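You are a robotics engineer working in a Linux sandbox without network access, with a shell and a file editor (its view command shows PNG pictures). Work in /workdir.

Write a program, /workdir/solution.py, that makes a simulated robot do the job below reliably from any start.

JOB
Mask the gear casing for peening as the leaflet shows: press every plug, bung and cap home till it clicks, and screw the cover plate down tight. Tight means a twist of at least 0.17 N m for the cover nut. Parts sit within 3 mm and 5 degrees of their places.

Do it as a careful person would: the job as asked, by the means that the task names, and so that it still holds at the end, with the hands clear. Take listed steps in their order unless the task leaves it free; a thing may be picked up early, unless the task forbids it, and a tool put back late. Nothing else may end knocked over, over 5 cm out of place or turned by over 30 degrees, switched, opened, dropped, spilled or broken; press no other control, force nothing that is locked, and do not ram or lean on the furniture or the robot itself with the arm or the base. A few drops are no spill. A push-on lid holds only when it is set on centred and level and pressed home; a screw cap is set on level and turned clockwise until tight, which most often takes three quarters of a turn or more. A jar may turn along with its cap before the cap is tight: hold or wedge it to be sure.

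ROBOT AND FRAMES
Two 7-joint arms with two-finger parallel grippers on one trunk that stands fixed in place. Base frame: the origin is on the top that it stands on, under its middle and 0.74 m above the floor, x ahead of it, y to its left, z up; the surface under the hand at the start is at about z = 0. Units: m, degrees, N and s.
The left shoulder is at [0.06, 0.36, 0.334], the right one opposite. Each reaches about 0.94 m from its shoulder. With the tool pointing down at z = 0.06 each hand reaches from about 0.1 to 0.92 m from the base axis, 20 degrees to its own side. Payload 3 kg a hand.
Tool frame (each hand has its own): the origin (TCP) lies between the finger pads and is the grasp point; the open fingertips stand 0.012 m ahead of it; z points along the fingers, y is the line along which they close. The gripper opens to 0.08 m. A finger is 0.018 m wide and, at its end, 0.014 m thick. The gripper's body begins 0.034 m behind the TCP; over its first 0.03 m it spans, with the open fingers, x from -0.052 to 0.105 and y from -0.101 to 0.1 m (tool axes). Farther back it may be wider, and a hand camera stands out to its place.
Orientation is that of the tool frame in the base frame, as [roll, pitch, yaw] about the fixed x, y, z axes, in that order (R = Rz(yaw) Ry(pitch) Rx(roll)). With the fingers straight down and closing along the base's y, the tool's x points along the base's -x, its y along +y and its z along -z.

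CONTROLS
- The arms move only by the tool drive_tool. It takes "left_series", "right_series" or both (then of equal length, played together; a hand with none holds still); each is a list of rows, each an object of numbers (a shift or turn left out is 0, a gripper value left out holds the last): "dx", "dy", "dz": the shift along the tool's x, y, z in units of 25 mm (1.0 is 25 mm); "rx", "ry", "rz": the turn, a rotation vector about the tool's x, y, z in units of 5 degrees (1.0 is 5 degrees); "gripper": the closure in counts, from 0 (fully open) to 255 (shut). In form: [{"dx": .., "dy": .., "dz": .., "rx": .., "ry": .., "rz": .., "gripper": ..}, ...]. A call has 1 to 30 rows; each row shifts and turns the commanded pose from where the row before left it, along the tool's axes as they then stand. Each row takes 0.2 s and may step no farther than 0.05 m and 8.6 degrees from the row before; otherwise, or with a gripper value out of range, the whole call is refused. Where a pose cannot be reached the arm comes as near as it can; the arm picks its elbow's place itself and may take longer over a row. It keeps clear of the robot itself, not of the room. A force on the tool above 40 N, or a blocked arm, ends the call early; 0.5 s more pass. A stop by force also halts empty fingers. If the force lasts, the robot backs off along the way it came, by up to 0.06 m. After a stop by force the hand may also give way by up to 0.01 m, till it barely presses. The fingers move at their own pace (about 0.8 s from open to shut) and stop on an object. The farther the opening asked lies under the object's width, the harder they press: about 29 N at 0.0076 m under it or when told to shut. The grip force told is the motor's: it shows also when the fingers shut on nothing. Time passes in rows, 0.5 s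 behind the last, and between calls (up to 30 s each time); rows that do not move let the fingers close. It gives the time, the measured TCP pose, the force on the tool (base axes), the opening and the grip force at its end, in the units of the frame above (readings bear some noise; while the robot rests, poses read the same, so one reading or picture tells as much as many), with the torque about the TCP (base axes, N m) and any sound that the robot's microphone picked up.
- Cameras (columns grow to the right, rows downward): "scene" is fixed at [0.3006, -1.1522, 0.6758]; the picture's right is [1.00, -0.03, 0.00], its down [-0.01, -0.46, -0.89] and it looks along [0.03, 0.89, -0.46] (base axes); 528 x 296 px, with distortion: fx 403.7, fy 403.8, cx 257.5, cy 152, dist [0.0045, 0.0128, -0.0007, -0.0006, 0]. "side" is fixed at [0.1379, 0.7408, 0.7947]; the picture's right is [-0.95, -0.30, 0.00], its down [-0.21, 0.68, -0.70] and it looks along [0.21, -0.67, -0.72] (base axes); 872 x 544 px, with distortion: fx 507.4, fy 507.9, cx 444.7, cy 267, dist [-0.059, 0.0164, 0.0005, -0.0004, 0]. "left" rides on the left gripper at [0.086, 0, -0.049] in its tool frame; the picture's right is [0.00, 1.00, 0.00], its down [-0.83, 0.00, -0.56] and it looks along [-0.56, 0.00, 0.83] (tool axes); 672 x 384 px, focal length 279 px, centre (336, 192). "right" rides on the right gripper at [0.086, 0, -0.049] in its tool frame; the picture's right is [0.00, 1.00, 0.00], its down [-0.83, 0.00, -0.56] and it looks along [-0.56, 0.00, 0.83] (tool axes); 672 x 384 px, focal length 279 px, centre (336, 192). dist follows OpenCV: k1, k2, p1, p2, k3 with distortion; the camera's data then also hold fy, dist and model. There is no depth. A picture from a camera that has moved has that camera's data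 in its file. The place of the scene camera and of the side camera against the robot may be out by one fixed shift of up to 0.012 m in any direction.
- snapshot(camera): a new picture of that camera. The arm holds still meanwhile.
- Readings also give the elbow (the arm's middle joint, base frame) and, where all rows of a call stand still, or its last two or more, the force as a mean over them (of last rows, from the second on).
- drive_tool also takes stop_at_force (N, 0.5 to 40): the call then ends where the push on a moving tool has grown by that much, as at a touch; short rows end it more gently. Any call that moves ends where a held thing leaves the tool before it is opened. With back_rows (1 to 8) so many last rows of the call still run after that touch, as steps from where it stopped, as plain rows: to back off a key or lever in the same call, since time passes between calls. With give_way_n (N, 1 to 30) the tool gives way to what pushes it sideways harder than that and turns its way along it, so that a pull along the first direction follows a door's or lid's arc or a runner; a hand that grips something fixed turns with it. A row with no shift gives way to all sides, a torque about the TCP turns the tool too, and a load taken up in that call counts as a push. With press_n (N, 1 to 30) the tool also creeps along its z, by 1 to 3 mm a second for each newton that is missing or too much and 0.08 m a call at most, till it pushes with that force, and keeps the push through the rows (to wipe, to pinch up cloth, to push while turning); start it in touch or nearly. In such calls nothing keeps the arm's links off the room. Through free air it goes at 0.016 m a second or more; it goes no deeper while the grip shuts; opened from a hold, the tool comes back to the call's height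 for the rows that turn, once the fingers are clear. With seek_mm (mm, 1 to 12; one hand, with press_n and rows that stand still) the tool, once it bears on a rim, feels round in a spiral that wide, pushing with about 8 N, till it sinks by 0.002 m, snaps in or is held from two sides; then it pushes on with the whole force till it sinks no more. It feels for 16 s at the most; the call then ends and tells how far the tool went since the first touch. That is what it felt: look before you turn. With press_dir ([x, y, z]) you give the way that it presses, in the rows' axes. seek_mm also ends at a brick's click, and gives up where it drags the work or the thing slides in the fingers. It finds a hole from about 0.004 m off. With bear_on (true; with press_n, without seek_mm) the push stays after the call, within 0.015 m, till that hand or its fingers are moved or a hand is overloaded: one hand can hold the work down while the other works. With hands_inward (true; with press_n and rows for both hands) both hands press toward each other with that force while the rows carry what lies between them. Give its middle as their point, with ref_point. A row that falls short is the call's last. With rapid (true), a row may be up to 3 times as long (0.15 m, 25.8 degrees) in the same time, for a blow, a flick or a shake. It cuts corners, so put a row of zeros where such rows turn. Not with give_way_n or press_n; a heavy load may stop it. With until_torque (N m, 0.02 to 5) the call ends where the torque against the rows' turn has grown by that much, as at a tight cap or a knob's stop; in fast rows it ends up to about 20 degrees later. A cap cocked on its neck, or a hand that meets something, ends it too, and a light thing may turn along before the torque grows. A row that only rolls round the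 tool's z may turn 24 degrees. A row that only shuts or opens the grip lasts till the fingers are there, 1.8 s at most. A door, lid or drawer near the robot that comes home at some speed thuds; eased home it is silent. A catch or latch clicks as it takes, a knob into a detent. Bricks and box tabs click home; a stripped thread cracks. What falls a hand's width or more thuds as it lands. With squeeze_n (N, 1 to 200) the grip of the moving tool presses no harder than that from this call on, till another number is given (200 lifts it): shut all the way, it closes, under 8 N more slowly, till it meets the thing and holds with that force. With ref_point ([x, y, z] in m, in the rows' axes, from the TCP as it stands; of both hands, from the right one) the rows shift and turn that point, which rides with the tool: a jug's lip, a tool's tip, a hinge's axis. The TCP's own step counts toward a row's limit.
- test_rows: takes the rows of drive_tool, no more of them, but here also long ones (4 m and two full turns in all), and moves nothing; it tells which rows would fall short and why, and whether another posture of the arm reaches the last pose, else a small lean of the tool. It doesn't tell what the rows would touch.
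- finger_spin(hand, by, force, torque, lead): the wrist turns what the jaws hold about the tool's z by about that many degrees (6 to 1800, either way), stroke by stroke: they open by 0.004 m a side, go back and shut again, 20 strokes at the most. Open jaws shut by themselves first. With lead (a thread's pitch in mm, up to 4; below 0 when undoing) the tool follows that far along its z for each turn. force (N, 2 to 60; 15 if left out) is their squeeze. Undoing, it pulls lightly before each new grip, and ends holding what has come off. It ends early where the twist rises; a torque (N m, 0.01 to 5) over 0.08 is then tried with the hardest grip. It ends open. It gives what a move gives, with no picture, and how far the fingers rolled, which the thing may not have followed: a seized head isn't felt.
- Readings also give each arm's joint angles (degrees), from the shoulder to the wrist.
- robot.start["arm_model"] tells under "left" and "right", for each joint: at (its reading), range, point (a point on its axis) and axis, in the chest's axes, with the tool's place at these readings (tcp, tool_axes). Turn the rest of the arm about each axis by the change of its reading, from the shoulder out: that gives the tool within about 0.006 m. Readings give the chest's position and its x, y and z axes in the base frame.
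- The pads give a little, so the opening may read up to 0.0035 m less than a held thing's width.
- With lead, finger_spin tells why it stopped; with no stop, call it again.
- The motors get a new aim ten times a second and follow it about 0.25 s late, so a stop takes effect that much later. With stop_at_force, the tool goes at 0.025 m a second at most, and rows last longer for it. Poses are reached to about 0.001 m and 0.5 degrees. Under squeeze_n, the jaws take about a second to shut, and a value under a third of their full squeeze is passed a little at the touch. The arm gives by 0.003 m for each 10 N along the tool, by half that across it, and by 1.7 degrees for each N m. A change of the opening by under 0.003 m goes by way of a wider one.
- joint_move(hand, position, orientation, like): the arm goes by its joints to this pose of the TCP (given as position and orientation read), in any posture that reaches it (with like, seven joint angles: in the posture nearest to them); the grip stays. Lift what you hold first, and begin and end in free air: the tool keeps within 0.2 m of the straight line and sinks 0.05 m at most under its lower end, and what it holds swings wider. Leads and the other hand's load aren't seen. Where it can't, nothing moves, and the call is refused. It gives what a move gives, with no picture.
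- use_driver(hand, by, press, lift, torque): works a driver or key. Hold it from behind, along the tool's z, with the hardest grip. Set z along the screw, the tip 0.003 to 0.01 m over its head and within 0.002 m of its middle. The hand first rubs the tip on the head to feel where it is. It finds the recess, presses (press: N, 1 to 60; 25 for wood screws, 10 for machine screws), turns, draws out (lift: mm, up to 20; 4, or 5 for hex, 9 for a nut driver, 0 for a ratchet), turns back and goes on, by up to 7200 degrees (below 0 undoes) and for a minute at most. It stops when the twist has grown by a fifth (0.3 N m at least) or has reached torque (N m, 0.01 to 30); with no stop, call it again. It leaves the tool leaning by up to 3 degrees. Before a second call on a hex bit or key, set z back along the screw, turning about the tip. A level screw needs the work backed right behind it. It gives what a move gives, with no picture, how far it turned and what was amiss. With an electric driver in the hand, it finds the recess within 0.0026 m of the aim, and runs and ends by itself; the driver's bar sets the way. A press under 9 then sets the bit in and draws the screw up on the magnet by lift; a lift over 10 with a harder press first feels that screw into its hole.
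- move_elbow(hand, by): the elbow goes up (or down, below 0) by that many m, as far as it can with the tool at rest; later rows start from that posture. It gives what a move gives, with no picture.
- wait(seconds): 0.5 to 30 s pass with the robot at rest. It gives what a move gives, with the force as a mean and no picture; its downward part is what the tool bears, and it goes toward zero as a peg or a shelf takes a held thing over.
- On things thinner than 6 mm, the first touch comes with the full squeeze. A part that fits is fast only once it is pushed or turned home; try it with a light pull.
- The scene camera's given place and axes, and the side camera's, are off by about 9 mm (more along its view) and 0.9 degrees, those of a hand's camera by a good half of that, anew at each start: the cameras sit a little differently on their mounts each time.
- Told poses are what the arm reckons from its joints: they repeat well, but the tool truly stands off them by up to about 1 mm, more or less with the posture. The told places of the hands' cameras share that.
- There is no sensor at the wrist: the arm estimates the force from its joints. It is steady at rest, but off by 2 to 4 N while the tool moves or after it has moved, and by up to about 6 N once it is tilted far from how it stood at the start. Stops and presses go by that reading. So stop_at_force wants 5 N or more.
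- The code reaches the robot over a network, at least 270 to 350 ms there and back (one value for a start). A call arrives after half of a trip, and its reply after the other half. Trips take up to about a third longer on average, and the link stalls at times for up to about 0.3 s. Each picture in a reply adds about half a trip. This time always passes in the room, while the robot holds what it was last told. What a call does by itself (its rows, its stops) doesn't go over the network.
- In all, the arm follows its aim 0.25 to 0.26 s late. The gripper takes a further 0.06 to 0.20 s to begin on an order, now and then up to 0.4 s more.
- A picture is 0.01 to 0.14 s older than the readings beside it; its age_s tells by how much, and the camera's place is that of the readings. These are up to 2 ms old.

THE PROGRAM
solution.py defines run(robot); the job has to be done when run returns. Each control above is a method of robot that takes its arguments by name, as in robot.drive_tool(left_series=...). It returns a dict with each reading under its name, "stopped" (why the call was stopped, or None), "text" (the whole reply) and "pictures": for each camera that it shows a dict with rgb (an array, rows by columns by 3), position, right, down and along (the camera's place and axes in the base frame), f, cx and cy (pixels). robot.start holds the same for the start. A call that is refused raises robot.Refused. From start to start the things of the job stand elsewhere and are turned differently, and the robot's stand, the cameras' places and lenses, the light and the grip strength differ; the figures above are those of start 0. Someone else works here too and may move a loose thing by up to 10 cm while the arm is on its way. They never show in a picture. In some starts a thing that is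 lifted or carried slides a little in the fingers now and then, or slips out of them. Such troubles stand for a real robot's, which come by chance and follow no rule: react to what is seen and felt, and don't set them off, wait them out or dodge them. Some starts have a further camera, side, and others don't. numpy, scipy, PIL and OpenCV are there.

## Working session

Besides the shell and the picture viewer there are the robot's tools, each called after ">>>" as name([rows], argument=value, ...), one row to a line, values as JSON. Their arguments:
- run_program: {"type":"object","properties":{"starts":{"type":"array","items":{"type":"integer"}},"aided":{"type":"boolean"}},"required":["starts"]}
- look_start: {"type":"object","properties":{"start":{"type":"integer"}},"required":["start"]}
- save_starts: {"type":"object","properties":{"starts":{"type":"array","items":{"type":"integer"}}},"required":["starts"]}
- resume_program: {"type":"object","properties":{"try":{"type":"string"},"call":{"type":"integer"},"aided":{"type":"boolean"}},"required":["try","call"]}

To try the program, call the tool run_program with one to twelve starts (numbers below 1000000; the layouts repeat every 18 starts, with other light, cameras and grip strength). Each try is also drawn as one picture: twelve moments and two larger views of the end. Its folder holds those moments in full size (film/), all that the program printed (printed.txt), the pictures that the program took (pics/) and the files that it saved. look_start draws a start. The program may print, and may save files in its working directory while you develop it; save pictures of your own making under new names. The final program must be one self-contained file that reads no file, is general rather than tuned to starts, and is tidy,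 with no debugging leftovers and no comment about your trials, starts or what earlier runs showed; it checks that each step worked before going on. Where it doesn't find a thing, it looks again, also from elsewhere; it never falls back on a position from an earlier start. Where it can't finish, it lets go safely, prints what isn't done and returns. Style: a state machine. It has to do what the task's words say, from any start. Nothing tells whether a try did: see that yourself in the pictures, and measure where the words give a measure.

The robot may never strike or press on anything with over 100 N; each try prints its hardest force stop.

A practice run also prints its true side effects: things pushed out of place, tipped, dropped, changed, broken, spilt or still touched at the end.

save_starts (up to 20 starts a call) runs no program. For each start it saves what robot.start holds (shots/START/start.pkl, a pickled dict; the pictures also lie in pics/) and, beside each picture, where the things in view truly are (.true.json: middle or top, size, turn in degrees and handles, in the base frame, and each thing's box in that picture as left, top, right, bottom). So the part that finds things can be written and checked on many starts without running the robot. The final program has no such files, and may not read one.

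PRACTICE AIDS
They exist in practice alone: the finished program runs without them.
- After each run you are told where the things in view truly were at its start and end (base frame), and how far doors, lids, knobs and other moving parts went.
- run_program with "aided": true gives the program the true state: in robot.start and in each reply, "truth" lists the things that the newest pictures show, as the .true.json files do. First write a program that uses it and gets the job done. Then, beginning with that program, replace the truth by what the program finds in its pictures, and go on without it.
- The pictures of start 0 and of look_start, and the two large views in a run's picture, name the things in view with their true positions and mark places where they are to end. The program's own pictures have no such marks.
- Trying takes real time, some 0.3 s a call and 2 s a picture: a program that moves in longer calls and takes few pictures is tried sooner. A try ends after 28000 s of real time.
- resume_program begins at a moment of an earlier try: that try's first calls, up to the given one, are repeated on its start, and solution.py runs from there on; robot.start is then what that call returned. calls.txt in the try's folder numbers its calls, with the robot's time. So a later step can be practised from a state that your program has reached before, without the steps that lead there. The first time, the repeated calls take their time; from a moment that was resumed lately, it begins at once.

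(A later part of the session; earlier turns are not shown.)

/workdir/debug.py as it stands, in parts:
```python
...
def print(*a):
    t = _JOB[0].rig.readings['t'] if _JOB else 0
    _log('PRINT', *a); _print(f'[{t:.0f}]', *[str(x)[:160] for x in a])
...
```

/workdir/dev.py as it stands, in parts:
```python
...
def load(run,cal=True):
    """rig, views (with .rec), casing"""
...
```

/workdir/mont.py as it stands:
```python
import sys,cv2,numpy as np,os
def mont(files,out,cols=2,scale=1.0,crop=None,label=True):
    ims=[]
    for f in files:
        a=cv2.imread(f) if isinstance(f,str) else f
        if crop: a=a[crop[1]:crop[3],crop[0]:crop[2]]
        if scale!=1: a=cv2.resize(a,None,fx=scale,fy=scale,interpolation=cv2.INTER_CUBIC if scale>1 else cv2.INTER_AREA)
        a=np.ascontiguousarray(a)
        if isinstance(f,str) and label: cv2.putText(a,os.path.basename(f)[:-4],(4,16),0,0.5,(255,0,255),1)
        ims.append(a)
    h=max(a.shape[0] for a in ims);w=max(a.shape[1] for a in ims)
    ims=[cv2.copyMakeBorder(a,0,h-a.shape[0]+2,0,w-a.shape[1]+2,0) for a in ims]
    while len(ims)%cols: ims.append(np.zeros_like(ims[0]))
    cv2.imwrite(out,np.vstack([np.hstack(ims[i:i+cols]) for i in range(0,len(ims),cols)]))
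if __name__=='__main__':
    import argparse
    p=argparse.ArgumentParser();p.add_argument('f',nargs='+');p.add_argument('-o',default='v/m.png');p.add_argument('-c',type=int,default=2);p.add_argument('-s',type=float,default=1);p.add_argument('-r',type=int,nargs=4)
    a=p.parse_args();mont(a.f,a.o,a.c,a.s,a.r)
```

```bash
cd /workdir; cat src/d_camera.py
```

```text
# ---------------------------------------------------------------- cameras

BENCH = np.array([[0.0, -0.80], [0.80, 0.95]])   # corners of the area that is searched
MAT_COLOUR = np.array([0.70, 1.0, 0.94])
# Hue from and to, and least saturation, once the picture is balanced on the mat.
COLOURS = {"red": (-15, 15, 0.45), "orange": (15, 31, 0.48), "gold": (31, 72, 0.40),
           "green": (95, 143, 0.36), "blue": (200, 240, 0.48)}
CELL = 2 * MM
BENCH_SHAPE = tuple(np.round((BENCH[1] - BENCH[0]) / CELL).astype(int))


def cell_to_xy(cell):
    return BENCH[0] + np.asarray(cell) * CELL


def within(point, radius):
    """The bench's cells that lie so near to a point."""
    rows, columns = np.ogrid[:BENCH_SHAPE[0], :BENCH_SHAPE[1]]
    row, column = (point[:2] - BENCH[0]) / CELL
    return np.hypot(rows - row, columns - column) * CELL < radius


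def grown(mask, pixels):
    """A mask widened by so many pixels, or narrowed by a number below 0."""
    disc = cv2.getStructuringElement(cv2.MORPH_ELLIPSE, (2 * abs(pixels) + 1,) * 2)
    return (cv2.dilate if pixels > 0 else cv2.erode)(mask.astype(np.uint8), disc) > 0


def mean_near(image, weight, blur):
    """The weighted mean of an image round each pixel."""
    weight = weight.astype(np.float32).reshape(weight.shape + (1,) * (image.ndim - 2))
    total = cv2.GaussianBlur(weight, (0, 0), blur).reshape(weight.shape)
    return cv2.GaussianBlur(image * weight, (0, 0), blur) / (total + 1e-6)


def without_specks(mask):
    """The mask with its small holes filled."""
    _, labels, stats, _ = cv2.connectedComponentsWithStats((~mask).astype(np.uint8), connectivity=4)
    return mask | (stats[:, cv2.CC_STAT_AREA] < 1200)[labels]


def with_glare(mask, rgb):
    """The mask with those burnt-out patches that it borders for a good part."""
    count, labels, stats, _ = cv2.connectedComponentsWithStats(grown(rgb.min(2) > 190, 1).view(np.uint8))
    around = cv2.dilate(labels.astype(np.float32), np.ones((3, 3), np.uint8)).astype(int) * (labels == 0)
    share = np.bincount(around[mask], minlength=count) / np.maximum(np.bincount(around.ravel(), minlength=count), 1)
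    return mask | ((share > 0.25) & (stats[:, cv2.CC_STAT_AREA] < 5000))[labels] & (labels > 0)


def axes_of(picture):
    return Rotation.from_matrix(np.array([picture["right"], picture["down"], picture["along"]]).T).as_matrix()


class Camera:
    """A hand camera; its mount in the tool frame is the told one until it is calibrated."""

    def __init__(self, hand, picture, tool):
        self.hand = hand
        self.told = self.mount = tool.inverse().then(Pose(np.array(picture["position"]), axes_of(picture)))
        self.f = picture["f"]
        self.balance = np.ones(3)
        self.centre = np.array([picture["cx"], picture["cy"]]) - 0.5

    def project(self, tool, points):
        """Pixels and depths of points."""
        local = tool.then(self.mount).local(points)
        depth = local[..., 2]
        return local[..., :2] / np.maximum(depth, 1e-3)[..., None] * self.f + self.centre, depth


class View:
    """A picture of a hand camera, with the hand's pose and opening and the balls that fill the robot."""

    def __init__(self, camera, tool, opening, rgb, robot):
        self.camera, self.tool, self.opening, self.rgb, self.robot = camera, tool, opening, rgb, robot
        self.shade = np.log(cv2.GaussianBlur(rgb.mean(2, dtype=np.float32), (0, 0), 0.6) + 25)
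        self.mat, self.masks = self._segment()
        self._covers, self._blinds, self._clear = {}, {}, (None, None)

    @property
    def clear(self):
        """A mask of where the robot is well out of the way."""
        if self._clear[0] is not self.camera.mount:
            self._clear = self.camera.mount, 1 - self.hidden(3 * MM)
        return self._clear[1]

    @cached_property
    def plate_shade(self):
        """Shades in which the mat counts as bright, so that the plate is dark on every ground."""
        red, green, _ = cv2.split(cv2.GaussianBlur(self.rgb * np.float32(self.camera.balance), (0, 0), 0.7))
        return np.log(green + 2.5 * np.maximum(green - red, 0) + 25)

    def black(self):
        """A mask of what is colourless and darker than the mat."""
        green = cv2.GaussianBlur(self.rgb[..., 1], (0, 0), 1.0)
        level = np.median(green[self.mat]) if self.mat.mean() > 0.02 else 100
        return (green < 0.92 * level) & ~self.mat & ~np.any(list(self.masks.values()), axis=0)

    def _segment(self):
        """Masks of the mat and of each colour of part."""
        rgb = cv2.GaussianBlur(self.rgb.astype(np.float32), (0, 0), 0.6)
        red, green, blue = cv2.split(rgb)
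        teal = (green > 1.2 * red) & (blue > 1.05 * red) & (green > 0.9 * blue) & (green > 40)
        if teal.mean() > 0.08:
            self.camera.balance = MAT_COLOUR / np.median(rgb[teal] / green[teal, None], axis=0)
        rgb *= self.camera.balance.astype(np.float32)
        hue, saturation, value = cv2.split(cv2.cvtColor(rgb / 255, cv2.COLOR_RGB2HSV))
        hue = (hue + 30) % 360 - 30
        hue[(self.rgb[..., 0] > 250) & (hue > 31) & (hue < 36)] = 30     # glare shifts orange
        saturation[(green > 230) & (hue > 45) & (saturation > 0.22)] = 1  # and pales brass
        masks = {name: (hue >= low) & (hue < high) & (saturation > least) & (value * saturation > 0.06)
                 for name, (low, high, least) in COLOURS.items()}
        for name in ("orange", "gold"):                 # these also form fringes round other parts
            masks[name] &= grown(grown(masks[name], -1), 2)
        masks["gold"] = without_specks(with_glare(masks["gold"], self.rgb))
        return (abs(hue - 168) < 22) & (saturation > 0.15) & (value > 0.08), masks

    def cover(self, colour):
        """How much of each pixel the colour covers, and the points of its outline."""
        if colour not in self._covers:
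            mask, rgb = self.masks[colour], self.rgb.astype(np.float32)
            core, near = grown(mask, -1), grown(mask, 2)
            rgb -= 0.7 * rgb.mean(2, keepdims=True)
            back = mean_near(rgb, ~near + 1e-3 * ~mask, 2.0)
            step = mean_near(rgb, core + 0.05 * mask, 1.0) - back
            share = ((rgb - back) * step).sum(2) / ((step ** 2).sum(2) + 1e-3)
            share = np.where(core, 1, np.clip(share, 0, 1) * near).astype(np.float32)
            points = []
            for way, (a, b) in zip(np.eye(2), ((share[:, :-1], share[:, 1:]), (share[:-1], share[1:]))):
                at = np.nonzero((a > 0.5) != (b > 0.5))
                points.append(np.c_[at[::-1]] + np.outer((0.5 - a[at]) / (b[at] - a[at]), way))
            self._covers[colour] = share.astype(np.float16), np.vstack(points)
        return self._covers[colour]

    def blind(self, colour, pixels):
        """Which of these pixels say nothing of a part of that colour."""
        if colour not in self._blinds:
            others = np.any([mask for name, mask in self.masks.items() if name != colour], axis=0)
            dark = grown(grown(self.rgb.max(2) < 24, -1), 2) & ~self.masks[colour]
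            self._blinds[colour] = grown(others, 1) | dark | (self.hidden(MM) > 0)
        return map_coordinates(self._blinds[colour].view(np.uint8), pixels.T[::-1], order=0, cval=1) > 0

    @property
    def pose(self):
        return self.tool.then(self.camera.mount)

    def project(self, points):
        return self.camera.project(self.tool, points)

    def rays(self, pixels):
        flat = (np.asarray(pixels) - self.camera.centre) / self.camera.f
        return unit(np.concatenate([flat, np.ones(flat.shape[:-1] + (1,))], -1) @ self.pose.R.T)

    def hidden(self, spare):
        """A mask of where the hand's own fingers and the rest of the robot show."""
        outlines = [self.tool.place([[x * (half + spare), side * (self.opening / 2 + y), z + spare]
                                     for z, half, inner, outer in piece
                                     for x in (-1, 1) for y in (inner - spare, outer + spare)])
                    for side in (-1, 1) for piece in zip(FINGER_SHAPE, FINGER_SHAPE[1:])]
        circle = turn(2, np.arange(0, 360, 30))[:, :2, 0]
        outlines += [ball[:3] + ball[3] * circle @ across(unit(ball[:3] - self.pose.p)) for ball in self.robot]
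        mask = np.zeros(self.shade.shape, np.uint8)
        for pixels, depth in map(self.project, outlines):
            if depth.min() > 0.01:
                cv2.fillConvexPoly(mask, cv2.convexHull(np.round(pixels).astype(np.int32)), 1)
        return mask

    def hollow(self, point, reach):
        """The darkest hole in the gold within reach of a point: how dark it is, and its pixel."""
        pixel, depth = self.project(point)
        scale = self.camera.f / max(depth, 0.02)
        size, half = 2 * int(4.8 * MM * scale) + 3, int(reach * scale) + 1
        window = (2 * (half + size) + 1,) * 2
        gold, shade = (cv2.getRectSubPix(image.astype(np.float32), window, np.rint(pixel).tolist())
                       for image in (self.masks["gold"], self.shade))
        shade = cv2.GaussianBlur(shade, (0, 0), 0.5 * MM * scale) * gold
        dark = cv2.morphologyEx(shade, cv2.MORPH_BLACKHAT, cv2.getStructuringElement(cv2.MORPH_ELLIPSE, (size, size)))
        dark *= gold
        offsets = np.moveaxis(np.indices(window)[::-1], 0, -1) - half - size
        peak = np.unravel_index((dark * (np.linalg.norm(offsets, axis=2) <= half)).argmax(), window)
        _, labels = cv2.connectedComponents((dark >= dark[peak] / 2).view(np.uint8))
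        return dark[peak], np.rint(pixel) + offsets[labels == labels[peak]].mean(0)

    def from_above(self, image, z, outside=0.0):
        """An image of this view's size, redrawn on the bench's cells at that height."""
        cam, pose = self.camera, self.pose
        lens = np.array([[cam.f, 0, cam.centre[0]], [0, cam.f, cam.centre[1]], [0, 0, 1]])
        cells = np.c_[[0, CELL, 0], [CELL, 0, 0], np.r_[BENCH[0], z] - pose.p]
        warp = lens @ pose.R.T @ cells
        plan = cv2.warpPerspective(np.asarray(image, np.float32), warp, BENCH_SHAPE[::-1],
                                   flags=cv2.INTER_LINEAR | cv2.WARP_INVERSE_MAP, borderValue=outside)
        rows, columns = np.ogrid[:BENCH_SHAPE[0], :BENCH_SHAPE[1]]
        plan[warp[2, 0] * columns + warp[2, 1] * rows + warp[2, 2] < 0.02] = outside
        return plan

    def shows(self, points):
        """Which points lie in the picture, clear of the robot."""
        pixels, depth = self.project(points)
        return (map_coordinates(self.clear, pixels.T[::-1], order=0) > 0) & (depth > 0.02)

    def edges(self, points, ways, reach, shade):
        """Where the shade turns from dark to bright near these points, going along their ways.

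        Gives which points have such an edge, its pixels and its normals.
        """
        pixels, _ = self.project(points)
        tangent = unit(self.project(points + np.cross(UP, ways) * 0.1 * MM)[0] - pixels + 1e-9)
        normal = tangent[:, ::-1] * [-1, 1]
        normal *= np.sign(((self.project(points + ways * MM)[0] - pixels) * normal).sum(1))[:, None]
        steps = np.arange(-reach, reach + 0.01, 0.25)
        line = pixels[:, None] + normal[:, None] * steps[:, None]
        rise = np.gradient(map_coordinates(shade, line.T[::-1], order=1, mode="nearest").T, axis=1)
        best = rise.argmax(1)
        found = self.shows(points) & (best > 0) & (best < len(steps) - 1) & (rise.max(1) > 0.015)
        return found, line[np.arange(len(best)), best][found], normal[found]


# ------------------------------------------ finding the casing, calibration

def open_edges(seats):
    """Edge points of all openings that are still open, and their ways outward."""
    outlines = [seat.outline() for seat in seats if not seat.filled]
    return tuple(np.vstack(column) for column in zip(*outlines, np.zeros((2, 0, 3))))


def contrast_pattern(points, ways, inside=2 * MM, outside=3 * MM):
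    """Points on both sides of an outline, and weights that answer to a dark inside."""
    return (np.vstack([points - ways * inside, points + ways * outside]),
            np.repeat([-1.0, 1.0], len(points)) / len(points))


def search(maps, pattern, yaws, allowed=np.ones(BENCH_SHAPE, bool)):
    """The pose on the bench at which a pattern answers best in one of the maps, and how well."""
    points, weights = pattern
    half = int(np.linalg.norm(points[:, :2], axis=1).max() / CELL) + 2
    column, row, width, height = cv2.boundingRect(allowed.view(np.uint8))
    corner = np.maximum([row - half, column - half], 0)
    window = np.s_[corner[0]:row + height + half, corner[1]:column + width + half]
    best, found = -np.inf, None
    for yaw in yaws:
        kernel = np.zeros((2 * half + 1,) * 2, np.float32)
        cells = np.round(points @ turn(2, yaw).T / CELL).astype(int) + half
        np.add.at(kernel, (cells[:, 0], cells[:, 1]), weights)
        for plan in maps:
            scores = cv2.filter2D(plan[window], -1, kernel, borderType=cv2.BORDER_CONSTANT) * allowed[window]
            cell = np.unravel_index(scores.argmax(), scores.shape)
            if scores[cell] > best:
                best, found = float(scores[cell]), flat_pose(*cell_to_xy(corner + cell), yaw)
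    return found, best


def shade_map(view, z=HOLE_EDGE_Z, shade=None):
    """The view's shades on the bench's cells at that height; what it doesn't show is left even."""
    shown = view.from_above(view.clear, z)
    shade = view.from_above(view.shade if shade is None else shade, z)
    return np.clip(shade - mean_near(shade, shown, 8), -0.4, 0.4) * (shown > 0.99)


def seeming_casing(view, seats, near, turns=(0,)):
    """Where the casing seems to be for a camera that isn't calibrated, and how well it fits there."""
    pattern, options = contrast_pattern(*open_edges(seats)), []
    for rise in np.arange(-28, 29, 7) * MM:
        pose, score = search([shade_map(view, HOLE_EDGE_Z + rise)], pattern,
                             heading(near.R[:, 0]) + np.array(turns), within(near.p, 0.05))
        options.append((pose.shifted(UP * rise), score))
    return max(options, key=lambda option: option[1])


def find_casing(views, seats):
    """The casing's rough pose, or None. Its large openings give the guesses, and all of them the proof."""
    large = [seat for seat in seats if seat.kind is PLATE or seat.hole > 10 * MM]
    pattern = contrast_pattern(*open_edges(large), 6 * MM, 6 * MM)
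    guesses = sorted(((*search([shade_map(view)], pattern, range(-180, 180, 6)), view) for view in views),
                     key=lambda guess: -guess[1])
    pose, score = max((seeming_casing(view, seats, pose, range(-6, 7, 2)) for pose, _, view in guesses[:4]),
                      key=lambda option: option[1])
    return pose.shifted(-UP * pose.p[2]) if score > 0.22 else None


def casing_shift(view, seats, casing):
    """By how much the casing seems shifted in a close view; that takes up the arm's own error there."""
    points, ways = open_edges(seats)
    points, ways = casing.place(points), ways @ casing.R.T
    covered = grown(np.any(list(view.masks.values()), axis=0), 3).view(np.uint8)
    steep = unit(view.pose.p - points)[:, 2] > 0.62
    chosen = steep & (map_coordinates(covered, view.project(points)[0].T[::-1], order=0) == 0)
    points, ways, shift = points[chosen], ways[chosen], np.zeros(3)
    for reach in (5, 3, 2) if len(points) else ():
        found, pixels, normal = view.edges(points + shift, ways, reach, view.shade)

        def misfit(values):
            moved, _ = view.project(points[found] + np.r_[values, 0] * MM)
            return np.r_[((moved - pixels) * normal).sum(1), values]

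        shift[:2] = least_squares(misfit, shift[:2] / MM, loss="cauchy", f_scale=0.7).x * MM
    return shift


def calibrate(views, seats, casing):
    """Fits the cameras' mounts and the casing's pose to the edges of its openings.

    Gives the pose and the median misfit in pixels.
    """
    cameras = list({view.camera.hand: view.camera for view in views}.values())
    points, ways = open_edges(seats)
    guesses = {}
    for view in views:
        guess, score = seeming_casing(view, seats, casing)
        if score > 0.15:
            guesses[view] = guess

    def apply(values):
        for camera, change in zip(cameras, values[3:].reshape(-1, 6)):
            camera.mount = camera.told.then(
                Pose(change[:3] * MM, from_rotvec(np.radians(change[3:] / 10))))
        return flat_pose(values[0] * MM, values[1] * MM, values[2])

    def misfit(values, seen):
        placed = apply(values).place(points)
        return np.concatenate([((view.project(placed[found])[0] - pixels) * normal).sum(1)
                               for view, (found, pixels, normal) in seen.items()] + [values[3:] * 0.1])

    values = np.r_[casing.p[:2] / MM, heading(casing.R[:, 0]), np.zeros(6 * len(cameras))]
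    for reach in (5, 4, 3, 2, 2):
        seen = {view: view.edges(guess.place(points), ways @ guess.R.T, reach, view.shade)
                for view, guess in guesses.items()}
        fit = least_squares(misfit, values, args=(seen,), loss="soft_l1", f_scale=0.5, max_nfev=30)
        values = fit.x
        guesses = dict.fromkeys(guesses, apply(values))
    return apply(values), float(np.median(abs(fit.fun)))
```

```bash
cd /workdir; cat src/e_shapes.py; cat dev.py
```

```text
# ------------------------------------------------ fitting parts to pictures

HELD_SWINGS = np.array([0, -15, 15, -30, 30, -50, 50])


@dataclass
class Sight:
    """Rays that graze a part's outline, with how far each may be off and how much it counts.

    A ray into the bore of the part's end comes twice, with a normal for each way that it may be off.
    """
    eyes: np.ndarray
    rays: np.ndarray
    normals: np.ndarray
    errors: np.ndarray
    weights: np.ndarray

    @staticmethod
    def of(view, pixels, point, bore=None):
        """Each view's outline counts as eight rays, however many it has."""
        rays = view.rays(pixels[::len(pixels) // 160 + 1])
        normals, weights = np.zeros_like(rays), np.full(len(rays), 8 / max(len(rays), 30))
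        if bore is not None:
            ray = view.rays(bore)
            rays, normals, weights = np.vstack([rays, ray, ray]), np.vstack([normals, *across(ray)]), np.r_[weights, 4, 4]
        error = 3.2 * MM * np.linalg.norm(point - view.pose.p)
        return Sight(np.tile(view.pose.p, (len(rays), 1)), rays, normals, np.full(len(rays), error), weights)

    @staticmethod
    def joined(sights):
        return Sight(*(np.concatenate(column) for column in zip(*(vars(s).values() for s in sights))))

    def only(self, chosen):
        return Sight(*(column[chosen] for column in vars(self).values()))

    @property
    def bores(self):
        return self.normals.any(1)

    def misses(self, kind, middles, axes):
        """By how much each ray is off, for one pose of a round part or many."""
        ends = -np.sign(axes @ self.rays.T) * (axes @ self.normals.T) * kind.length / 2
        return np.where(self.bores, middles @ self.normals.T + ends - (self.eyes * self.normals).sum(1),
                        misses(kind, middles, axes, self.eyes, self.rays))

    def doubt(self, kind, middles, axes):
        """What the rays into the bore take off each pose's score."""
        off = abs(self.misses(kind, middles, axes)[:, self.bores])
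        return np.minimum(off / (3 * MM), 1).sum(1) / max(off.shape[1], 2) * 0.25


@dataclass(eq=False)
class Part:
    """A part, by the pose of its middle, and the sights that this pose rests on."""
    kind: Kind
    pose: Pose
    sights: list = field(default_factory=list)
    examined: bool = False   # it was looked at closely from two sides
    proof: float = 0.0       # how surely a cap's open end is where the pose has it

    @property
    def axis(self):
        return self.pose.R[:, 2]

    @property
    def tilt(self):
        return angle_between(self.axis, UP)

    def skin(self):
        return self.pose.place(skin_of(self.kind))

    def misses(self, view, pixels):
        rays = view.rays(pixels)
        return misses(self.kind, self.pose.p, self.axis, np.broadcast_to(view.pose.p, rays.shape), rays)


def pose_along(middle, axis):
    return Pose(np.array(middle), np.column_stack([*across(axis), axis]))


def box_skin(low, high, spacing):
    """Points on the faces of a box."""
    lines = [np.linspace(a, b, int(np.ceil((b - a) / spacing)) + 1) for a, b in zip(low, high)]
    points = np.stack(np.meshgrid(*lines), -1).reshape(-1, 3)
    return points[((points == low) | (points == high)).any(1)]


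@lru_cache
def skin_of(kind):
    """Points on a part's surface, from its middle."""
    if kind is PLATE:
        return box_skin(-PLATE_HALF, PLATE_HALF, MM)
    circles = [(radius, z) for low, high, radius in kind.rings
               for z in np.linspace(low, high, int((high - low) / MM) + 2)]
    circles += [(r, z) for low, high, radius in kind.rings
                for r in np.arange(MM / 2, radius, MM) for z in (low, high)]
    return np.vstack([turn(2, np.linspace(0, 360, int(7 * r / MM) + 2))[:, :, 0] * r
                      + [0, 0, z - kind.length / 2] for r, z in circles])


def lowest_of(kind, axes):
    """How far under its middle a round part reaches."""
    up = axes[..., 2:]
    ends = np.r_[kind.rings[:, 0], kind.rings[:, 1]] - kind.length / 2
    return (np.tile(kind.rings[:, 2], 2) * np.sqrt(np.maximum(1 - up ** 2, 0)) - ends * up).max(-1)


def misses(kind, middles, axes, eyes, rays):
    """By how much each ray misses a round part, for one pose or many; below 0 where it hits."""
    cos = axes @ rays.T
    sin = np.sqrt(np.maximum(1 - cos ** 2, 1e-10))
    side = abs(axes @ np.cross(rays, eyes).T - np.cross(middles, axes) @ rays.T) / sin + 1e-7
    along = (axes @ eyes.T - (axes * middles).sum(-1, keepdims=True)
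             - cos * ((eyes * rays).sum(1) - middles @ rays.T)) / sin
    nearest = np.inf
    for low, high, radius in kind.rings:
        minor = np.maximum(radius * abs(cos), MM)
        straight = np.maximum((high - low) / 2 * sin + radius * abs(cos) - minor, 0)
        beyond = np.maximum(abs(along - (low + high - kind.length) / 2 * sin) - straight, 0) / minor
        size = np.sqrt((side / radius) ** 2 + beyond ** 2)
        slope = np.sqrt((side / radius ** 2) ** 2 + (beyond / minor) ** 2)
        nearest = np.minimum(nearest, size * (size - 1) / slope)
    return nearest


def fit_round(kind, middles, axes, sight, prior, slack=(8, 6, 4, 3, 2, 1.5, 1.5, 1.5, 1.5)):
    """Moves each of several poses of a round part till its outline lies on the sight's rays.

    The prior gives further misfits for poses; slack is what counts as an outlier in each round.
    """
    for allowed in slack:
        first = unit(np.cross(axes, [0.31, 0.53, 0.79]))
        shifts, leans = np.zeros((2, 6) + axes.shape)
        shifts[1:4] = np.eye(3)[:, None] * MM
        leans[4:] = np.array([first, np.cross(axes, first)]) / 15
        moved = middles + 0.05 * shifts, unit(axes + 0.05 * leans)
        outline = sight.misses(kind, *moved) / sight.errors
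        beliefs = prior(*moved)
        weights = np.c_[sight.weights / (1 + (outline[0] / allowed) ** 2) ** 2,
                        1 / (1 + (beliefs[0] / 3) ** 2)]
        misfit = np.concatenate([outline, beliefs], -1)
        slopes = ((misfit[1:] - misfit[0]) / 0.05).transpose(1, 0, 2)
        weighted = slopes * weights[:, None]
        step = -np.linalg.solve(weighted @ slopes.transpose(0, 2, 1) + 0.02 * np.eye(5),
                                weighted @ misfit[0, :, :, None])[..., 0]
        step /= np.maximum(1, abs(step).max(1, keepdims=True) / 5)
        middles = middles + np.einsum("hk,khi->hi", step, shifts[1:])
        axes = unit(axes + np.einsum("hk,khi->hi", step, leans[1:]))
    return middles, axes


def squared(held, kind):
    """A part's pose in the tool frame once the pads have centred it and turned it square to them."""
    held = leaned(held, held.p * [1, 0, 1], unit(held.R[:, 2] * [1, 0, 1]))
    if kind is PLATE:
        width = np.array([0, np.sign(held.R[1, 0]), 0])
        held.R = np.column_stack([width, np.cross(held.R[:, 2], width), held.R[:, 2]])
    return held


def fit_held(kind, pose, tool, sight):
    """Fits of a round part between the fingers, from that pose on and from poses swung about the pads' middle.

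    The pads keep it centred and square to them.
    """
    swings = tool.R @ turn(1, HELD_SWINGS) @ tool.R.T
    starts, upward = swings @ (pose.p - tool.p) + tool.p, swings @ pose.R[:, 2]

    def prior(middles, axes):
        return np.concatenate([(middles - starts) @ tool.R / (np.array([0.6, 0.2, 1.5]) * MM),
                               (axes - upward) @ tool.R / [0.04, 0.015, 0.04]], -1)

    return fit_round(kind, starts, upward, sight, prior, (20, 16, 12, 8, 6, 4, 3, 2, 2))


def resting_axes(kind):
    """The ways in which a round part may rest: upright first."""
    lying = [turn(2, np.arange(0, 360, 45)) @ turn(1, tilt)[:, 2] for tilt in kind.lying]
    return np.vstack([UP, *lying, -UP])


def plate_edges(pose, eye):
    """Points on the plate's outline as it shows from there, and the ways outward."""
    ways = np.repeat([[1, 0, 0], [-1, 0, 0], [0, 1, 0], [0, -1, 0]], 12, axis=0)
    points = (ways + ways[:, [1, 0, 2]] * np.tile(np.linspace(-0.88, 0.88, 12), 4)[:, None]) * PLATE_HALF
    faces_eye = ((pose.local(eye) - points) * ways).sum(1) > 0
    points[:, 2] = np.where(faces_eye, -PLATE_HALF[2], PLATE_HALF[2])
    return points, ways


def fit_plate(views, pose, spread, reaches=(5, 3, 2)):
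    """Fits the plate to its edges; spread is how far it may move, in mm and degrees about its axes.

    Gives its pose and the share of its outline that was found there.
    """
    start, values = pose, np.zeros(6)

    def moved(change):
        return start.then(Pose(change[:3] * MM, from_rotvec(np.radians(change[3:]))))

    def misfit(change, seen):
        return np.concatenate([((view.project(moved(change).place(points))[0] - pixels) * normal).sum(1)
                               for view, points, pixels, normal in seen] + [change / spread])

    for reach in reaches:
        seen, shown = [], 0
        for view in views:
            points, ways = plate_edges(pose, view.pose.p)
            scale = view.camera.f * MM / np.linalg.norm(pose.p - view.pose.p)
            found, pixels, normal = view.edges(pose.place(points), ways @ pose.R.T,
                                               reach * max(scale, 0.8), view.plate_shade)
            seen.append((view, points[found], pixels, normal))
            shown += view.shows(pose.place(points)).sum()
        fit = least_squares(misfit, values, args=(seen,), loss="soft_l1", f_scale=0.5, max_nfev=20)
        values, pose = fit.x, moved(fit.x)
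    return pose, (abs(fit.fun[:-6]) < 1.2).sum() / max(shown, 16)
import glob,pickle,json,sys,time
_src=''.join(open(f).read() for f in sorted(glob.glob('/workdir/src/*.py')))
open('/workdir/v/all_src.py','w').write(_src)
exec(compile(_src,'/workdir/v/all_src.py','exec'))
from mont import mont
np.set_printoptions(suppress=True,precision=2,linewidth=170)
def tool_of(d,h): return Pose(np.array(d[h+'_position']),Rotation.from_euler('xyz',d[h+'_orientation'],degrees=True).as_matrix())
import PIL.Image,os
class FakeRobot:
    class Refused(Exception): pass
    def __init__(s,n): s.start=pickle.load(open(f'/workdir/shots/{n%18}/start.pkl','rb'))
def load(run,cal=True):
    """rig, views (with .rec), casing"""
    d=f'/workdir/runs/{run}';n=int(run.split('start')[1]); robot=FakeRobot(n)
    if os.path.exists(d+'/start.pkl'): robot.start=pickle.load(open(d+'/start.pkl','rb'))
    rig=Rig(robot);V=[];casing=None
    files=sorted(f for f in glob.glob(d+'/pics/*.png') if not os.path.basename(f).startswith('000'))
    recs=pickle.load(open(d+'/views.pkl','rb'))
    assert len(files)==len(recs),(len(files),len(recs))
    if cal and os.path.exists(d+'/cal.pkl'):
        c=pickle.load(open(d+'/cal.pkl','rb'));casing=Pose(*c['casing'])
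        for h in HANDS: rig.cameras[h].mount=Pose(*c['mounts'][h])
    class Lazy(list):
        def __getitem__(s,i):
            if isinstance(i,slice): return [s[j] for j in range(len(s))[i]]
            v=list.__getitem__(s,i)
            if isinstance(v,tuple):
                f,r=v; rig.readings.update(r['readings'])
                v=rig.view(r['hand'],dict(r['picture'],rgb=np.array(PIL.Image.open(f).convert('RGB'))));v.rec=r;s[i]=v
            return v
        def __iter__(s): return (s[i] for i in range(len(s)))
    V=Lazy(zip(files,recs));V.recs=recs
    V.first=[rig.view(h,robot.start['pictures'][h]) for h in HANDS]
    return rig,V,casing
def outline_on(rgb,mask,col=(255,0,255),s=1):
    a=cv2.resize(rgb,None,fx=s,fy=s,interpolation=cv2.INTER_CUBIC) if s!=1 else rgb.copy()
    m=cv2.resize(mask.astype(np.float32),None,fx=s,fy=s,interpolation=cv2.INTER_LINEAR)>0.5
    cs,_=cv2.findContours(m.astype(np.uint8),cv2.RETR_LIST,cv2.CHAIN_APPROX_NONE); cv2.drawContours(a,cs,-1,col,1); return a
def bgr(a): return np.ascontiguousarray(a[...,::-1])
def truth(s):
    T={}
    for f in glob.glob(f'/workdir/shots/{s}/pics/*.true.json'):
        for t in json.load(open(f))['things']: T[(t['name'],tuple(t['centre']))]=t
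    return list(T.values())
KIND={k.name:k for k in KINDS}
def rect(v,z,x0,x1,y0,y1,k=2,origin=(0,0),grid=20):
    X,Y=np.meshgrid(np.arange(x0,x1,1/k),np.arange(y0,y1,1/k),indexing='ij')
    px,d=v.project(np.stack([X/1000+origin[0],Y/1000+origin[1],X*0+z/1000],-1))
    a=cv2.remap(bgr(v.rgb),px[...,0].astype(np.float32),px[...,1].astype(np.float32),cv2.INTER_CUBIC)
    for x in range(-1000,1000,grid):
        if x0<=x<x1: a[int((x-x0)*k),::4]=(255,0,255); cv2.putText(a,str(x),(0,int((x-x0)*k)),0,0.35,(0,255,255))
        if y0<=x<y1: a[::4,int((x-y0)*k)]=(255,0,255); cv2.putText(a,str(x),(int((x-y0)*k),10),0,0.3,(0,255,255))
    return a
def compare(room,s):
    T=truth(s);used=set();out=[]
    for t in T:
        c=[(np.linalg.norm(p.pose.p-t['centre']),i) for i,p in enumerate(room.loose) if p.kind.name==t['name']]
        d,i=min(c) if c else (1,None)
        if d>0.02: out.append(f"MISS {t['name']} {t['centre']} t{t['tilt']}"); continue
        used.add(i);p=room.loose[i];e=(p.pose.p-t['centre'])*1000
        if d>0.0035 or abs(p.tilt-t['tilt'])>6: out.append(f"{t['name']} {t['centre']} e{np.round(e,1)} t{t['tilt']}/{p.tilt:.0f} n{len(p.sights)}")
    for i,p in enumerate(room.loose):
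        if i not in used: out.append(f"extra {p.kind.name} {np.round(p.pose.p*1000)} t{p.tilt:.0f} n{len(p.sights)}")
    return out
def hpic(room,h=None):
    h=room.heights() if h is None else h
    return cv2.applyColorMap(np.uint8(np.clip(np.sqrt(np.maximum(h,0)/0.2),0,1)*255),cv2.COLORMAP_TURBO)
SURVEYS={0:'012_start0',**{s:f'017_start{s}' for s in range(1,6)},**{s:f'018_start{s}' for s in range(6,18)}}
def surveyed(s):
    rig,V,casing=load(SURVEYS[s]); vs=V[-14:]
    vs.sort(key=lambda v:v.tool.p[2]>0.25); vs=vs[:6]+V.first+vs[6:]
    room=Room();room.casing=casing;ok=room.furnish(vs);room.surveyed=True
    room.detect(vs);room.detect_plate(vs)
    return rig,room,vs,ok
```

```bash
cd /workdir; ls runs/019_start23/ runs/019_start23/film; sed -n 20,45p runs/019_start23/log.txt | cut -c1-160; python3 -c "
import pickle
s=pickle.load(open('runs/019_start23/start.pkl','rb'))
print(s['arm_model']['left']['point'][0], s['arm_model']['right']['point'][0], s['chest position'])"
```

```text
runs/019_start23/:
cal.pkl
calls.txt
film
film.png
log.txt
pics
printed.txt
solution.py
start.pkl
views.pkl

runs/019_start23/film:
00_0s.png
01_42s.png
02_89s.png
03_158s.png
04_238s.png
05_338s.png
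06_422s.png
07_584s.png
08_807s.png
09_997s.png
10_1175s.png
11_1357s.png
  26 t45.4 joint r [ 329.6 -130.   269.5] q [ 14  -4  14 133  20  92  21] d2 F [ 0.3 -0.8  1.4] g79.9/0 e [-0.4 -0.  -0.5] 
  28 snapshot right
  29 t60.0 joint r [340.7 158.3 200. ] q [108  20 -49 124  47  38 100] d3 F [ 3.   0.4 -1.2] g79.9/0 e [ 0.1 -0.   0. ] 
  31 snapshot right
  32 t64.3 joint r [347.8 168.1 199.6] q [ 56  23   2 106  16  62  48] d1 F [ 1.  -0.3  1.1] g79.9/0 e [-0.2  0.1 -0.4] 
  34 snapshot right
  35 t68.4 joint r [340.5 177.7 199.4] q [58 28  6 96 -6 73 -8] d3 F [ 1.1 -0.2  0.5] g79.9/0 e [-0.1  0.  -0.6] 
  37 snapshot right
  38 t73.2 joint r [642.7 -83.6 356.5] q [  1  14  28  99 -13  63 -10] d1 F [1.2 0.5 1.2] g79.9/0 e [-0.3 -0.3  0. ] 
  39 t78.1 joint r [ 369.7 -817.6  317.7] q [-139    8   84  120   -8   58  -21] d2 F [ 3.   0.4 -0.4] g79.9/0 e [ 0.2 -0.1 -0.3] 
  40 t84.1 joint l [340.5 158.7 199.6] q [ 36 -14   4 154 -11  56 -27] d2 F [-0.5  0.1  1.3] g79.9/0 e [-0.1  0.4 -0.4] 
  42 snapshot left
  43 t88.1 joint l [347.6 168.1 200.1] q [ 35 -14  -5 153   9  56  24] d1 F [-0.3 -0.1 -0.4] g79.9/0 e [-0.4  0.1  0.1] 
  45 snapshot left
  46 t92.1 joint l [340.6 177.6 200.2] q [ 25 -26   3 168  32  38  78] d0 F [-0.9 -0.9  0. ] g79.9/0 e [ 0.  -0.1  0.2] 
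  48 snapshot left
    calibrate 0.2524679975059919
  casing [340.  168.7   0. ] 0.05
    small plug [170.  262.9   7.7] t97 n7 
    small plug [217.9 267.3  10.8] t108 n7 
    stud cap [466.2 255.3  10.9] t1 n7 10.1
    cover nut [502.5  65.9   7.3] t2 n7 
    stud cap [511.6  24.4  11.3] t0 n7 4.8
    stud cap [146.  -88.9  11.3] t1 n4 2.1
    large bung [165.4   5.1  16.5] t0 n5 
    wide plug [471.4 351.2   9.6] t101 n7 
[0.06, 0.36, 0.0] [0.06, -0.36, 0.0] [-0.0002, -0.0, 0.3341]
```

View /workdir/runs/019_start23/film.png

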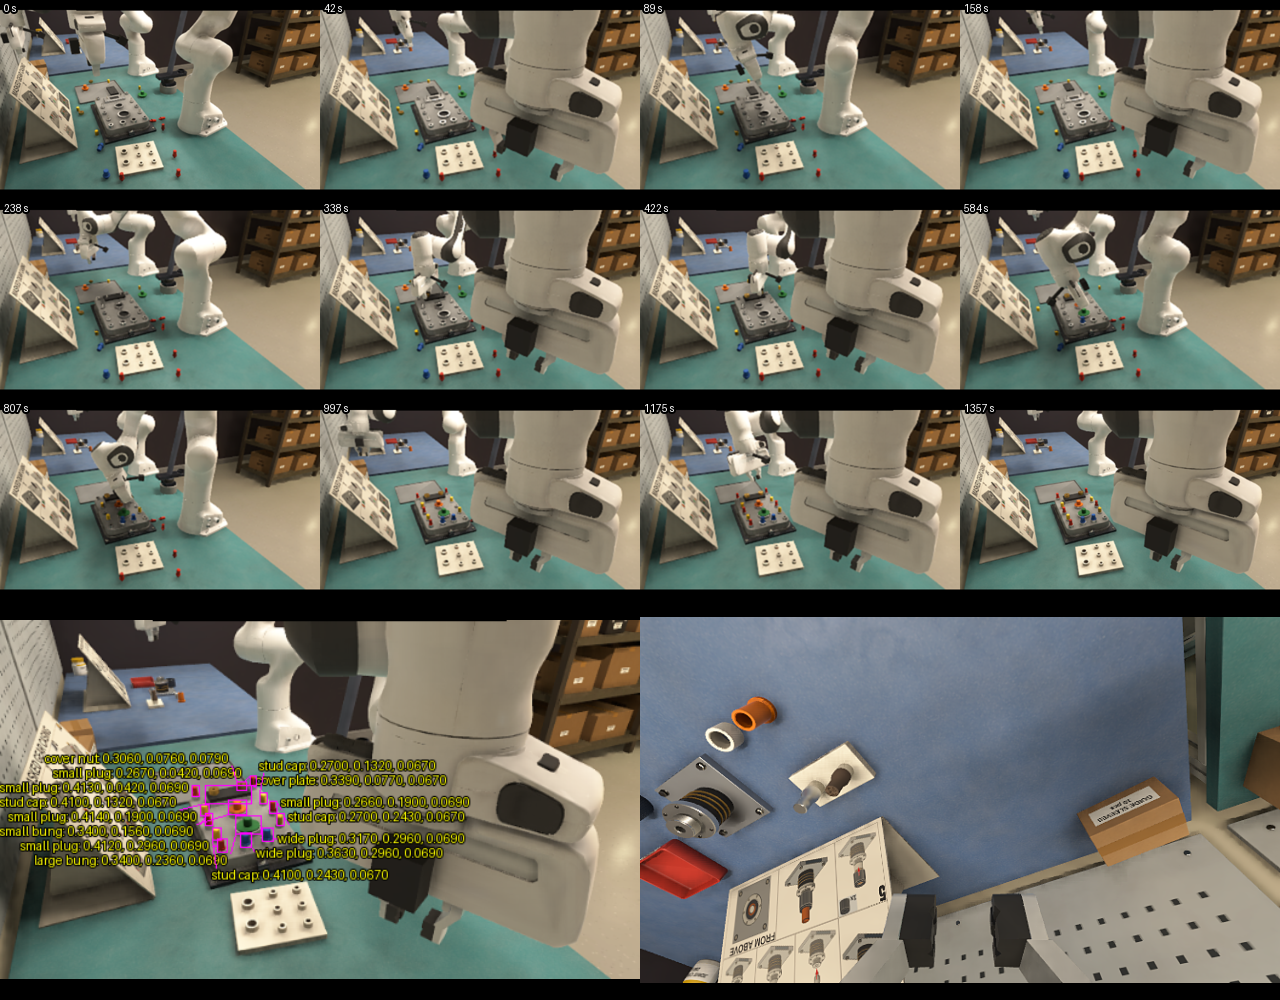

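```bash
cd /workdir; cat t7.py; sed -n 722,760p runs/019_start23/log.txt | cut -c1-170; ls v/room*.pkl
```

```text
from dev import *
class FakeRig:
    def __init__(s,n):
        st=pickle.load(open(f'shots/{n}/start.pkl','rb'))
        s.arms={h:Arm(h,st['arm_model'][h],np.array(st['chest position'])) for h in HANDS}
        s.joints={h:PARKED for h in HANDS}
def job_of(s):
    d=pickle.load(open(f'v/room{s}.pkl','rb'))
    import dev; dev.Rig=lambda r:r
    J=Job(FakeRig(s))
    r=J.room; r.casing=Pose(*d['casing']); r.ground=d['ground'].astype(np.float32); r.barred=d['barred']; r.surveyed=True
    r.floor=cv2.morphologyEx(r.ground, cv2.MORPH_OPEN, np.ones((27, 27), np.uint8))
    r.loose=[Part(KIND[n],Pose(p,R),[0]*k,False,pr) for n,p,R,k,pr in d['parts']]
    for p in r.loose:
        if p.kind is PLATE: p.pose=flat_pose(*p.pose.p[:2],heading(p.pose.R[:,0]),0.009 if p.pose.p[2]>0.007 else 0.005)
    if s==12 and sum(p.kind is NUT for p in r.loose)<2: r.loose.append(Part(NUT,flat_pose(.235,-.37,0,.0114),[0,0]))
    return J
def one(s):
    cv2.setNumThreads(1)
    J=job_of(s); r=J.room; out=[]; T=time.time(); worst=0
    while True:
        t=time.time(); st=J.choose(); dt=time.time()-t; worst=max(worst,dt)
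        if st is State.EXAMINE:
            J.part.examined=True
            h,ps=J.space.viewpoints(J.part.pose.p,J.rig.joints)
            if not ps: out.append(f'   NO VIEW {J.part.kind.name} {np.round(J.part.pose.p*1000)}')
        elif st is State.SEARCH: J.searches=99
        elif st is State.TIGHTEN: J.plan.seat.done=True
        elif st is State.APPROACH:
            pl=J.plan;p=pl.part;g=p.pose.inverse().then(pl.pick.tool)
            rt=[J.space.route(pl.hand,a,b,PARKED) for a,b in((J.rig.joints[pl.hand],pl.pick.above),(pl.pick.above,pl.place.above))]
            line=f"   {p.kind.name:11s} {np.round(p.pose.p*1000)} t{p.tilt:3.0f} {pl.hand[0]} {'' if pl.seat else 'RELAY '+str(np.round(pl.target.p*1000))+' t%.0f'%angle_between(pl.target.R[:,2],UP)} c{pl.cost:.1f} {pl.pick.cost:.1f} {pl.place.cost:.1f} th{angle_between(-g.R[:,2],UP):.0f} o{np.hypot(*g.p[:2])*1000:.1f} z{(g.p[2]+p.kind.length/2)*1000:.1f} w{(pl.pick.opening-p.kind.width)*1000:.0f} lean{angle_between(-pl.pick.tool.R[:,2],UP):.0f} roll{np.degrees(pl.pick.tool.R[2,1]):.0f} skew{np.degrees(np.arcsin(g.R[2,1])):.0f} {[x and len(x) for x in rt]} {dt:.1f}s"
            if ALL or not pl.seat or pl.cost>7 or None in rt or dt>12 or pl.pick.opening-p.kind.width<9*MM: out.append(line)
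            r.loose.remove(p); J.hand=pl.hand; J.searches=0
            if pl.seat: r.fitted.append(Part(p.kind,pl.target)); pl.seat.filled=True; pl.seat.done=p.kind is not NUT
            else: r.loose.append(Part(p.kind,pl.target,[0,0],True))
            J.rig.joints={h:pl.place.above if h==pl.hand else PARKED for h in HANDS}
        elif st is not State.CHOOSE: break
    left=[f'{p.kind.name} {np.round(p.pose.p*1000)} t{p.tilt:.0f}' for p in r.loose]
    return '\n'.join([f'start {s} {time.time()-T:.0f}s worst {worst:.0f}s done {sum(x.done for x in r.seats)} LEFT {left}']+out)
ALL=os.environ.get('ALL')
if __name__=='__main__':
    from multiprocessing import Pool
    for o in Pool(2).imap(one,[int(a) for a in sys.argv[1:]] or range(18)): print(o,flush=True)
RELEASE small plug
  444 t1087.3 drive5 r [255.9 186.6 150.5] q [ 94  24 -11 127 -95  59 -31]  F [3.7 1.7 3. ] g19.9/0 e [ 0.1 -0.3  0.5] 
  445 snapshot right
    shows_at ('small plug', np.True_)
CHOOSE 
SEARCH 
  446 t1098.3 joint r [345.4 159.9 199.9] q [ 55  14   4 123  25  36  99] d0 F [1.6 0.5 1.3] g19.9/0 e [ 0.4 -0.2 -0.1] 
  448 snapshot right
  449 t1103.3 joint r [344.8 177.4 199.9] q [57 29  6 96 -2 74  4] d1 F [0.2 0.7 1.1] g19.9/0 e [-0.2  0.  -0.1] 
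  451 snapshot right
  452 t1108.2 joint r [ 379.6 -480.7  300.2] q [ -7 -13  -8 136 -10  90 -12] d3 F [1.4 0.5 2.1] g19.9/0 e [-0.4 -0.7  0.2] 
  454 snapshot right
  455 t1111.6 joint r [ 399.7 -420.2  299.8] q [ -9 -31   0 153  -1  64  -9] d1 F [ 2.3 -1.  -0.3] g19.9/0 e [-0.3 -0.2 -0.2] 
  457 snapshot right
  458 t1115.6 joint r [399.9 -99.5 299.8] q [ 34 -15   2 139   5  62  33] d2 F [ 1.3 -0.2  0.6] g19.9/0 e [-0.1  0.5 -0.2] 
  460 snapshot right
  461 t1119.1 joint r [ 329.9 -129.7  270.1] q [ 14  -4  14 134  21  92  21] d2 F [ 1.4 -0.6  1.6] g19.9/0 e [-0.1  0.3  0.1] 
  463 snapshot right
  464 t1126.2 joint r [ 369.7 -817.3  317.9] q [-139    7   84  120   -7   58  -22] d2 F [ 3.1  1.1 -0.2] g19.9/0 e [ 0.2  0.2 -0.1] 
  465 t1130.3 joint l [379.8 560.3 300.3] q [-31  -8   6 131 -13  88 -21] d1 F [-0.3 -0.8  0.5] g20.4/0 e [-0.2  0.3  0.3] 
  467 snapshot left
  468 t1133.7 joint l [400.2 500.3 300.5] q [-24 -26   2 149  -1  63 -21] d0 F [-0.5 -0.1 -0.6] g20.4/0 e [0.2 0.3 0.5] 
  470 snapshot left
  471 t1137.8 joint l [400.  179.4 300. ] q [ 25 -22   2 145   4  64  24] d1 F [-0.3  1.7  0.2] g20.4/0 e [-0.  -0.6 -0. ] 
  473 snapshot left
  474 t1141.3 joint l [330.  209.3 270.1] q [ 20  -9   0 139  14  93  15] d0 F [-0.4 -1.2  0.4] g20.4/0 e [-0.  -0.7  0.1] 
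  476 snapshot left
  casing [340.  168.7   0. ] 0.05
    small plug [169.6 263.3   7.4] t96 n4 
CHOOSE 
EXAMINE small plug
  477 t1150.0 joint l [369.3 817.9 318.6] q [-140    8   85  120   -7   58  -21] d2 F [-1.   0.7 -0.2] g20.4/0 e [-0.2  0.4  0.6] 
  478 t1156.8 joint r [169.6 202.  210.1] q [ 66  13  13 121  -4  46  -8] d3 F [2.7 0.4 0.4] g19.9/0 e [0.  0.3 0.1] 
  480 snapshot right
  481 t1161.5 joint r [195.5 263.7 150.1] q [ 53  32  27 107 -19  47 -90] d0 F [ 0.9 -0.1 -0.1] g19.9/0 e [0.3 0.4 0.1] 
  483 snapshot right
  casing [340.  168.7   0. ] 0.05
    small plug [169.7 263.2   7.5] t96 n6 
CHOOSE 
v/room0.pkl
v/room1.pkl
v/room10.pkl
v/room11.pkl
v/room12.pkl
v/room13.pkl
v/room14.pkl
v/room15.pkl
v/room16.pkl
v/room17.pkl
v/room2.pkl
v/room3.pkl
v/room4.pkl
v/room5.pkl
v/room6.pkl
v/room7.pkl
v/room8.pkl
v/room9.pkl
```

```bash
cd /workdir; export OMP_NUM_THREADS=1; ALL=1 python3 t7.py 5 | tail -12; python3 - <<'E'
import pickle,numpy as np
for s in range(18):
    d=pickle.load(open(f'v/room{s}.pkl','rb')); g=d['ground']
    w=np.nonzero((g>0.8).mean(1)>0.9)[0]
    print(s,'wall x',w[0] if len(w) else None,'casing',np.round(d['casing'][0]*1000)[:2], end=' | ')
    tall=(g>0.05)&(g<0.8); tall[:460]=False
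    print('tall from',np.nonzero(tall.any(1))[0][0])
E
```

```text
   stud cap    [466. 256.  11.] t  2 l  c3.5 0.7 1.1 th21 o0.0 z16.6 w14 lean19 roll1 skew0 [1, 1] 2.8s
   stud cap    [512.  25.  11.] t  0 r  c3.5 1.5 0.9 th0 o0.0 z19.6 w10 lean0 roll-0 skew0 [2, 1] 0.6s
   stud cap    [ 294. -250.   15.] t  1 l  c4.0 1.0 1.4 th14 o1.5 z15.1 w18 lean15 roll-0 skew-0 [2, 1] 2.7s
   stud cap    [146. -89.  11.] t  1 l  c3.9 0.4 1.3 th42 o0.0 z19.6 w18 lean43 roll-0 skew-0 [1, 1] 4.4s
   small plug  [202. 340.  16.] t  0 r  c4.0 1.7 0.6 th21 o0.0 z30.2 w14 lean21 roll-0 skew0 [3, 1] 2.0s
   small plug  [236. 506.  16.] t  0 l  c3.4 0.8 0.5 th42 o0.0 z30.2 w18 lean42 roll0 skew-0 [1, 1] 12.8s
   small plug  [440. 529.  16.] t  0 l  c2.2 0.4 0.2 th14 o0.0 z28.7 w18 lean14 roll-0 skew-0 [1, 1] 4.9s
   small plug  [269. 589.  16.] t  0 l  c2.9 0.7 0.4 th21 o0.0 z30.2 w18 lean21 roll-0 skew0 [1, 1] 6.5s
   small plug  [218. 268.  11.] t109 r RELAY [ 420. -370.    8.] t96 c10.4 3.9 0.8 th109 o11.8 z11.8 w20 lean0 roll0 skew15 [3, 1] 26.9s
   small plug  [ 420. -370.    8.] t 96 l  c8.6 1.8 1.8 th70 o10.5 z28.7 w18 lean26 roll0 skew0 [3, 2] 0.8s
   small plug  [170. 263.   7.] t 96 r RELAY [ 420. -370.    8.] t96 c16.2 5.0 1.4 th96 o10.0 z-0.0 w46 lean0 roll0 skew46 [2, 1] 17.9s
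   small plug  [ 420. -370.    8.] t 96 r  c8.4 1.5 1.8 th70 o10.5 z28.7 w18 lean26 roll0 skew0 [1, 1] 0.7s
0 wall x 766 casing [340.  69.] | tall from 564
1 wall x 764 casing [340.  19.] | tall from 558
2 wall x 766 casing [340. 269.] | tall from 535
3 wall x 720 casing [291. 119.] | tall from 507
4 wall x 716 casing [289. 219.] | tall from 489
5 wall x 766 casing [340. 169.] | tall from 563
6 wall x 764 casing [340. -31.] | tall from 558
7 wall x 764 casing [340.  69.] | tall from 563
8 wall x 768 casing [340.  69.] | tall from 557
9 wall x 764 casing [340. 169.] | tall from 582
10 wall x 764 casing [340.  69.] | tall from 569
11 wall x 762 casing [340. -31.] | tall from 567
12 wall x 716 casing [290.  19.] | tall from 516
13 wall x 766 casing [339. 169.] | tall from 573
14 wall x 762 casing [340. 169.] | tall from 565
15 wall x 766 casing [341.  69.] | tall from 569
16 wall x 766 casing [340. 119.] | tall from 560
17 wall x 762 casing [340. -31.] | tall from 550
```

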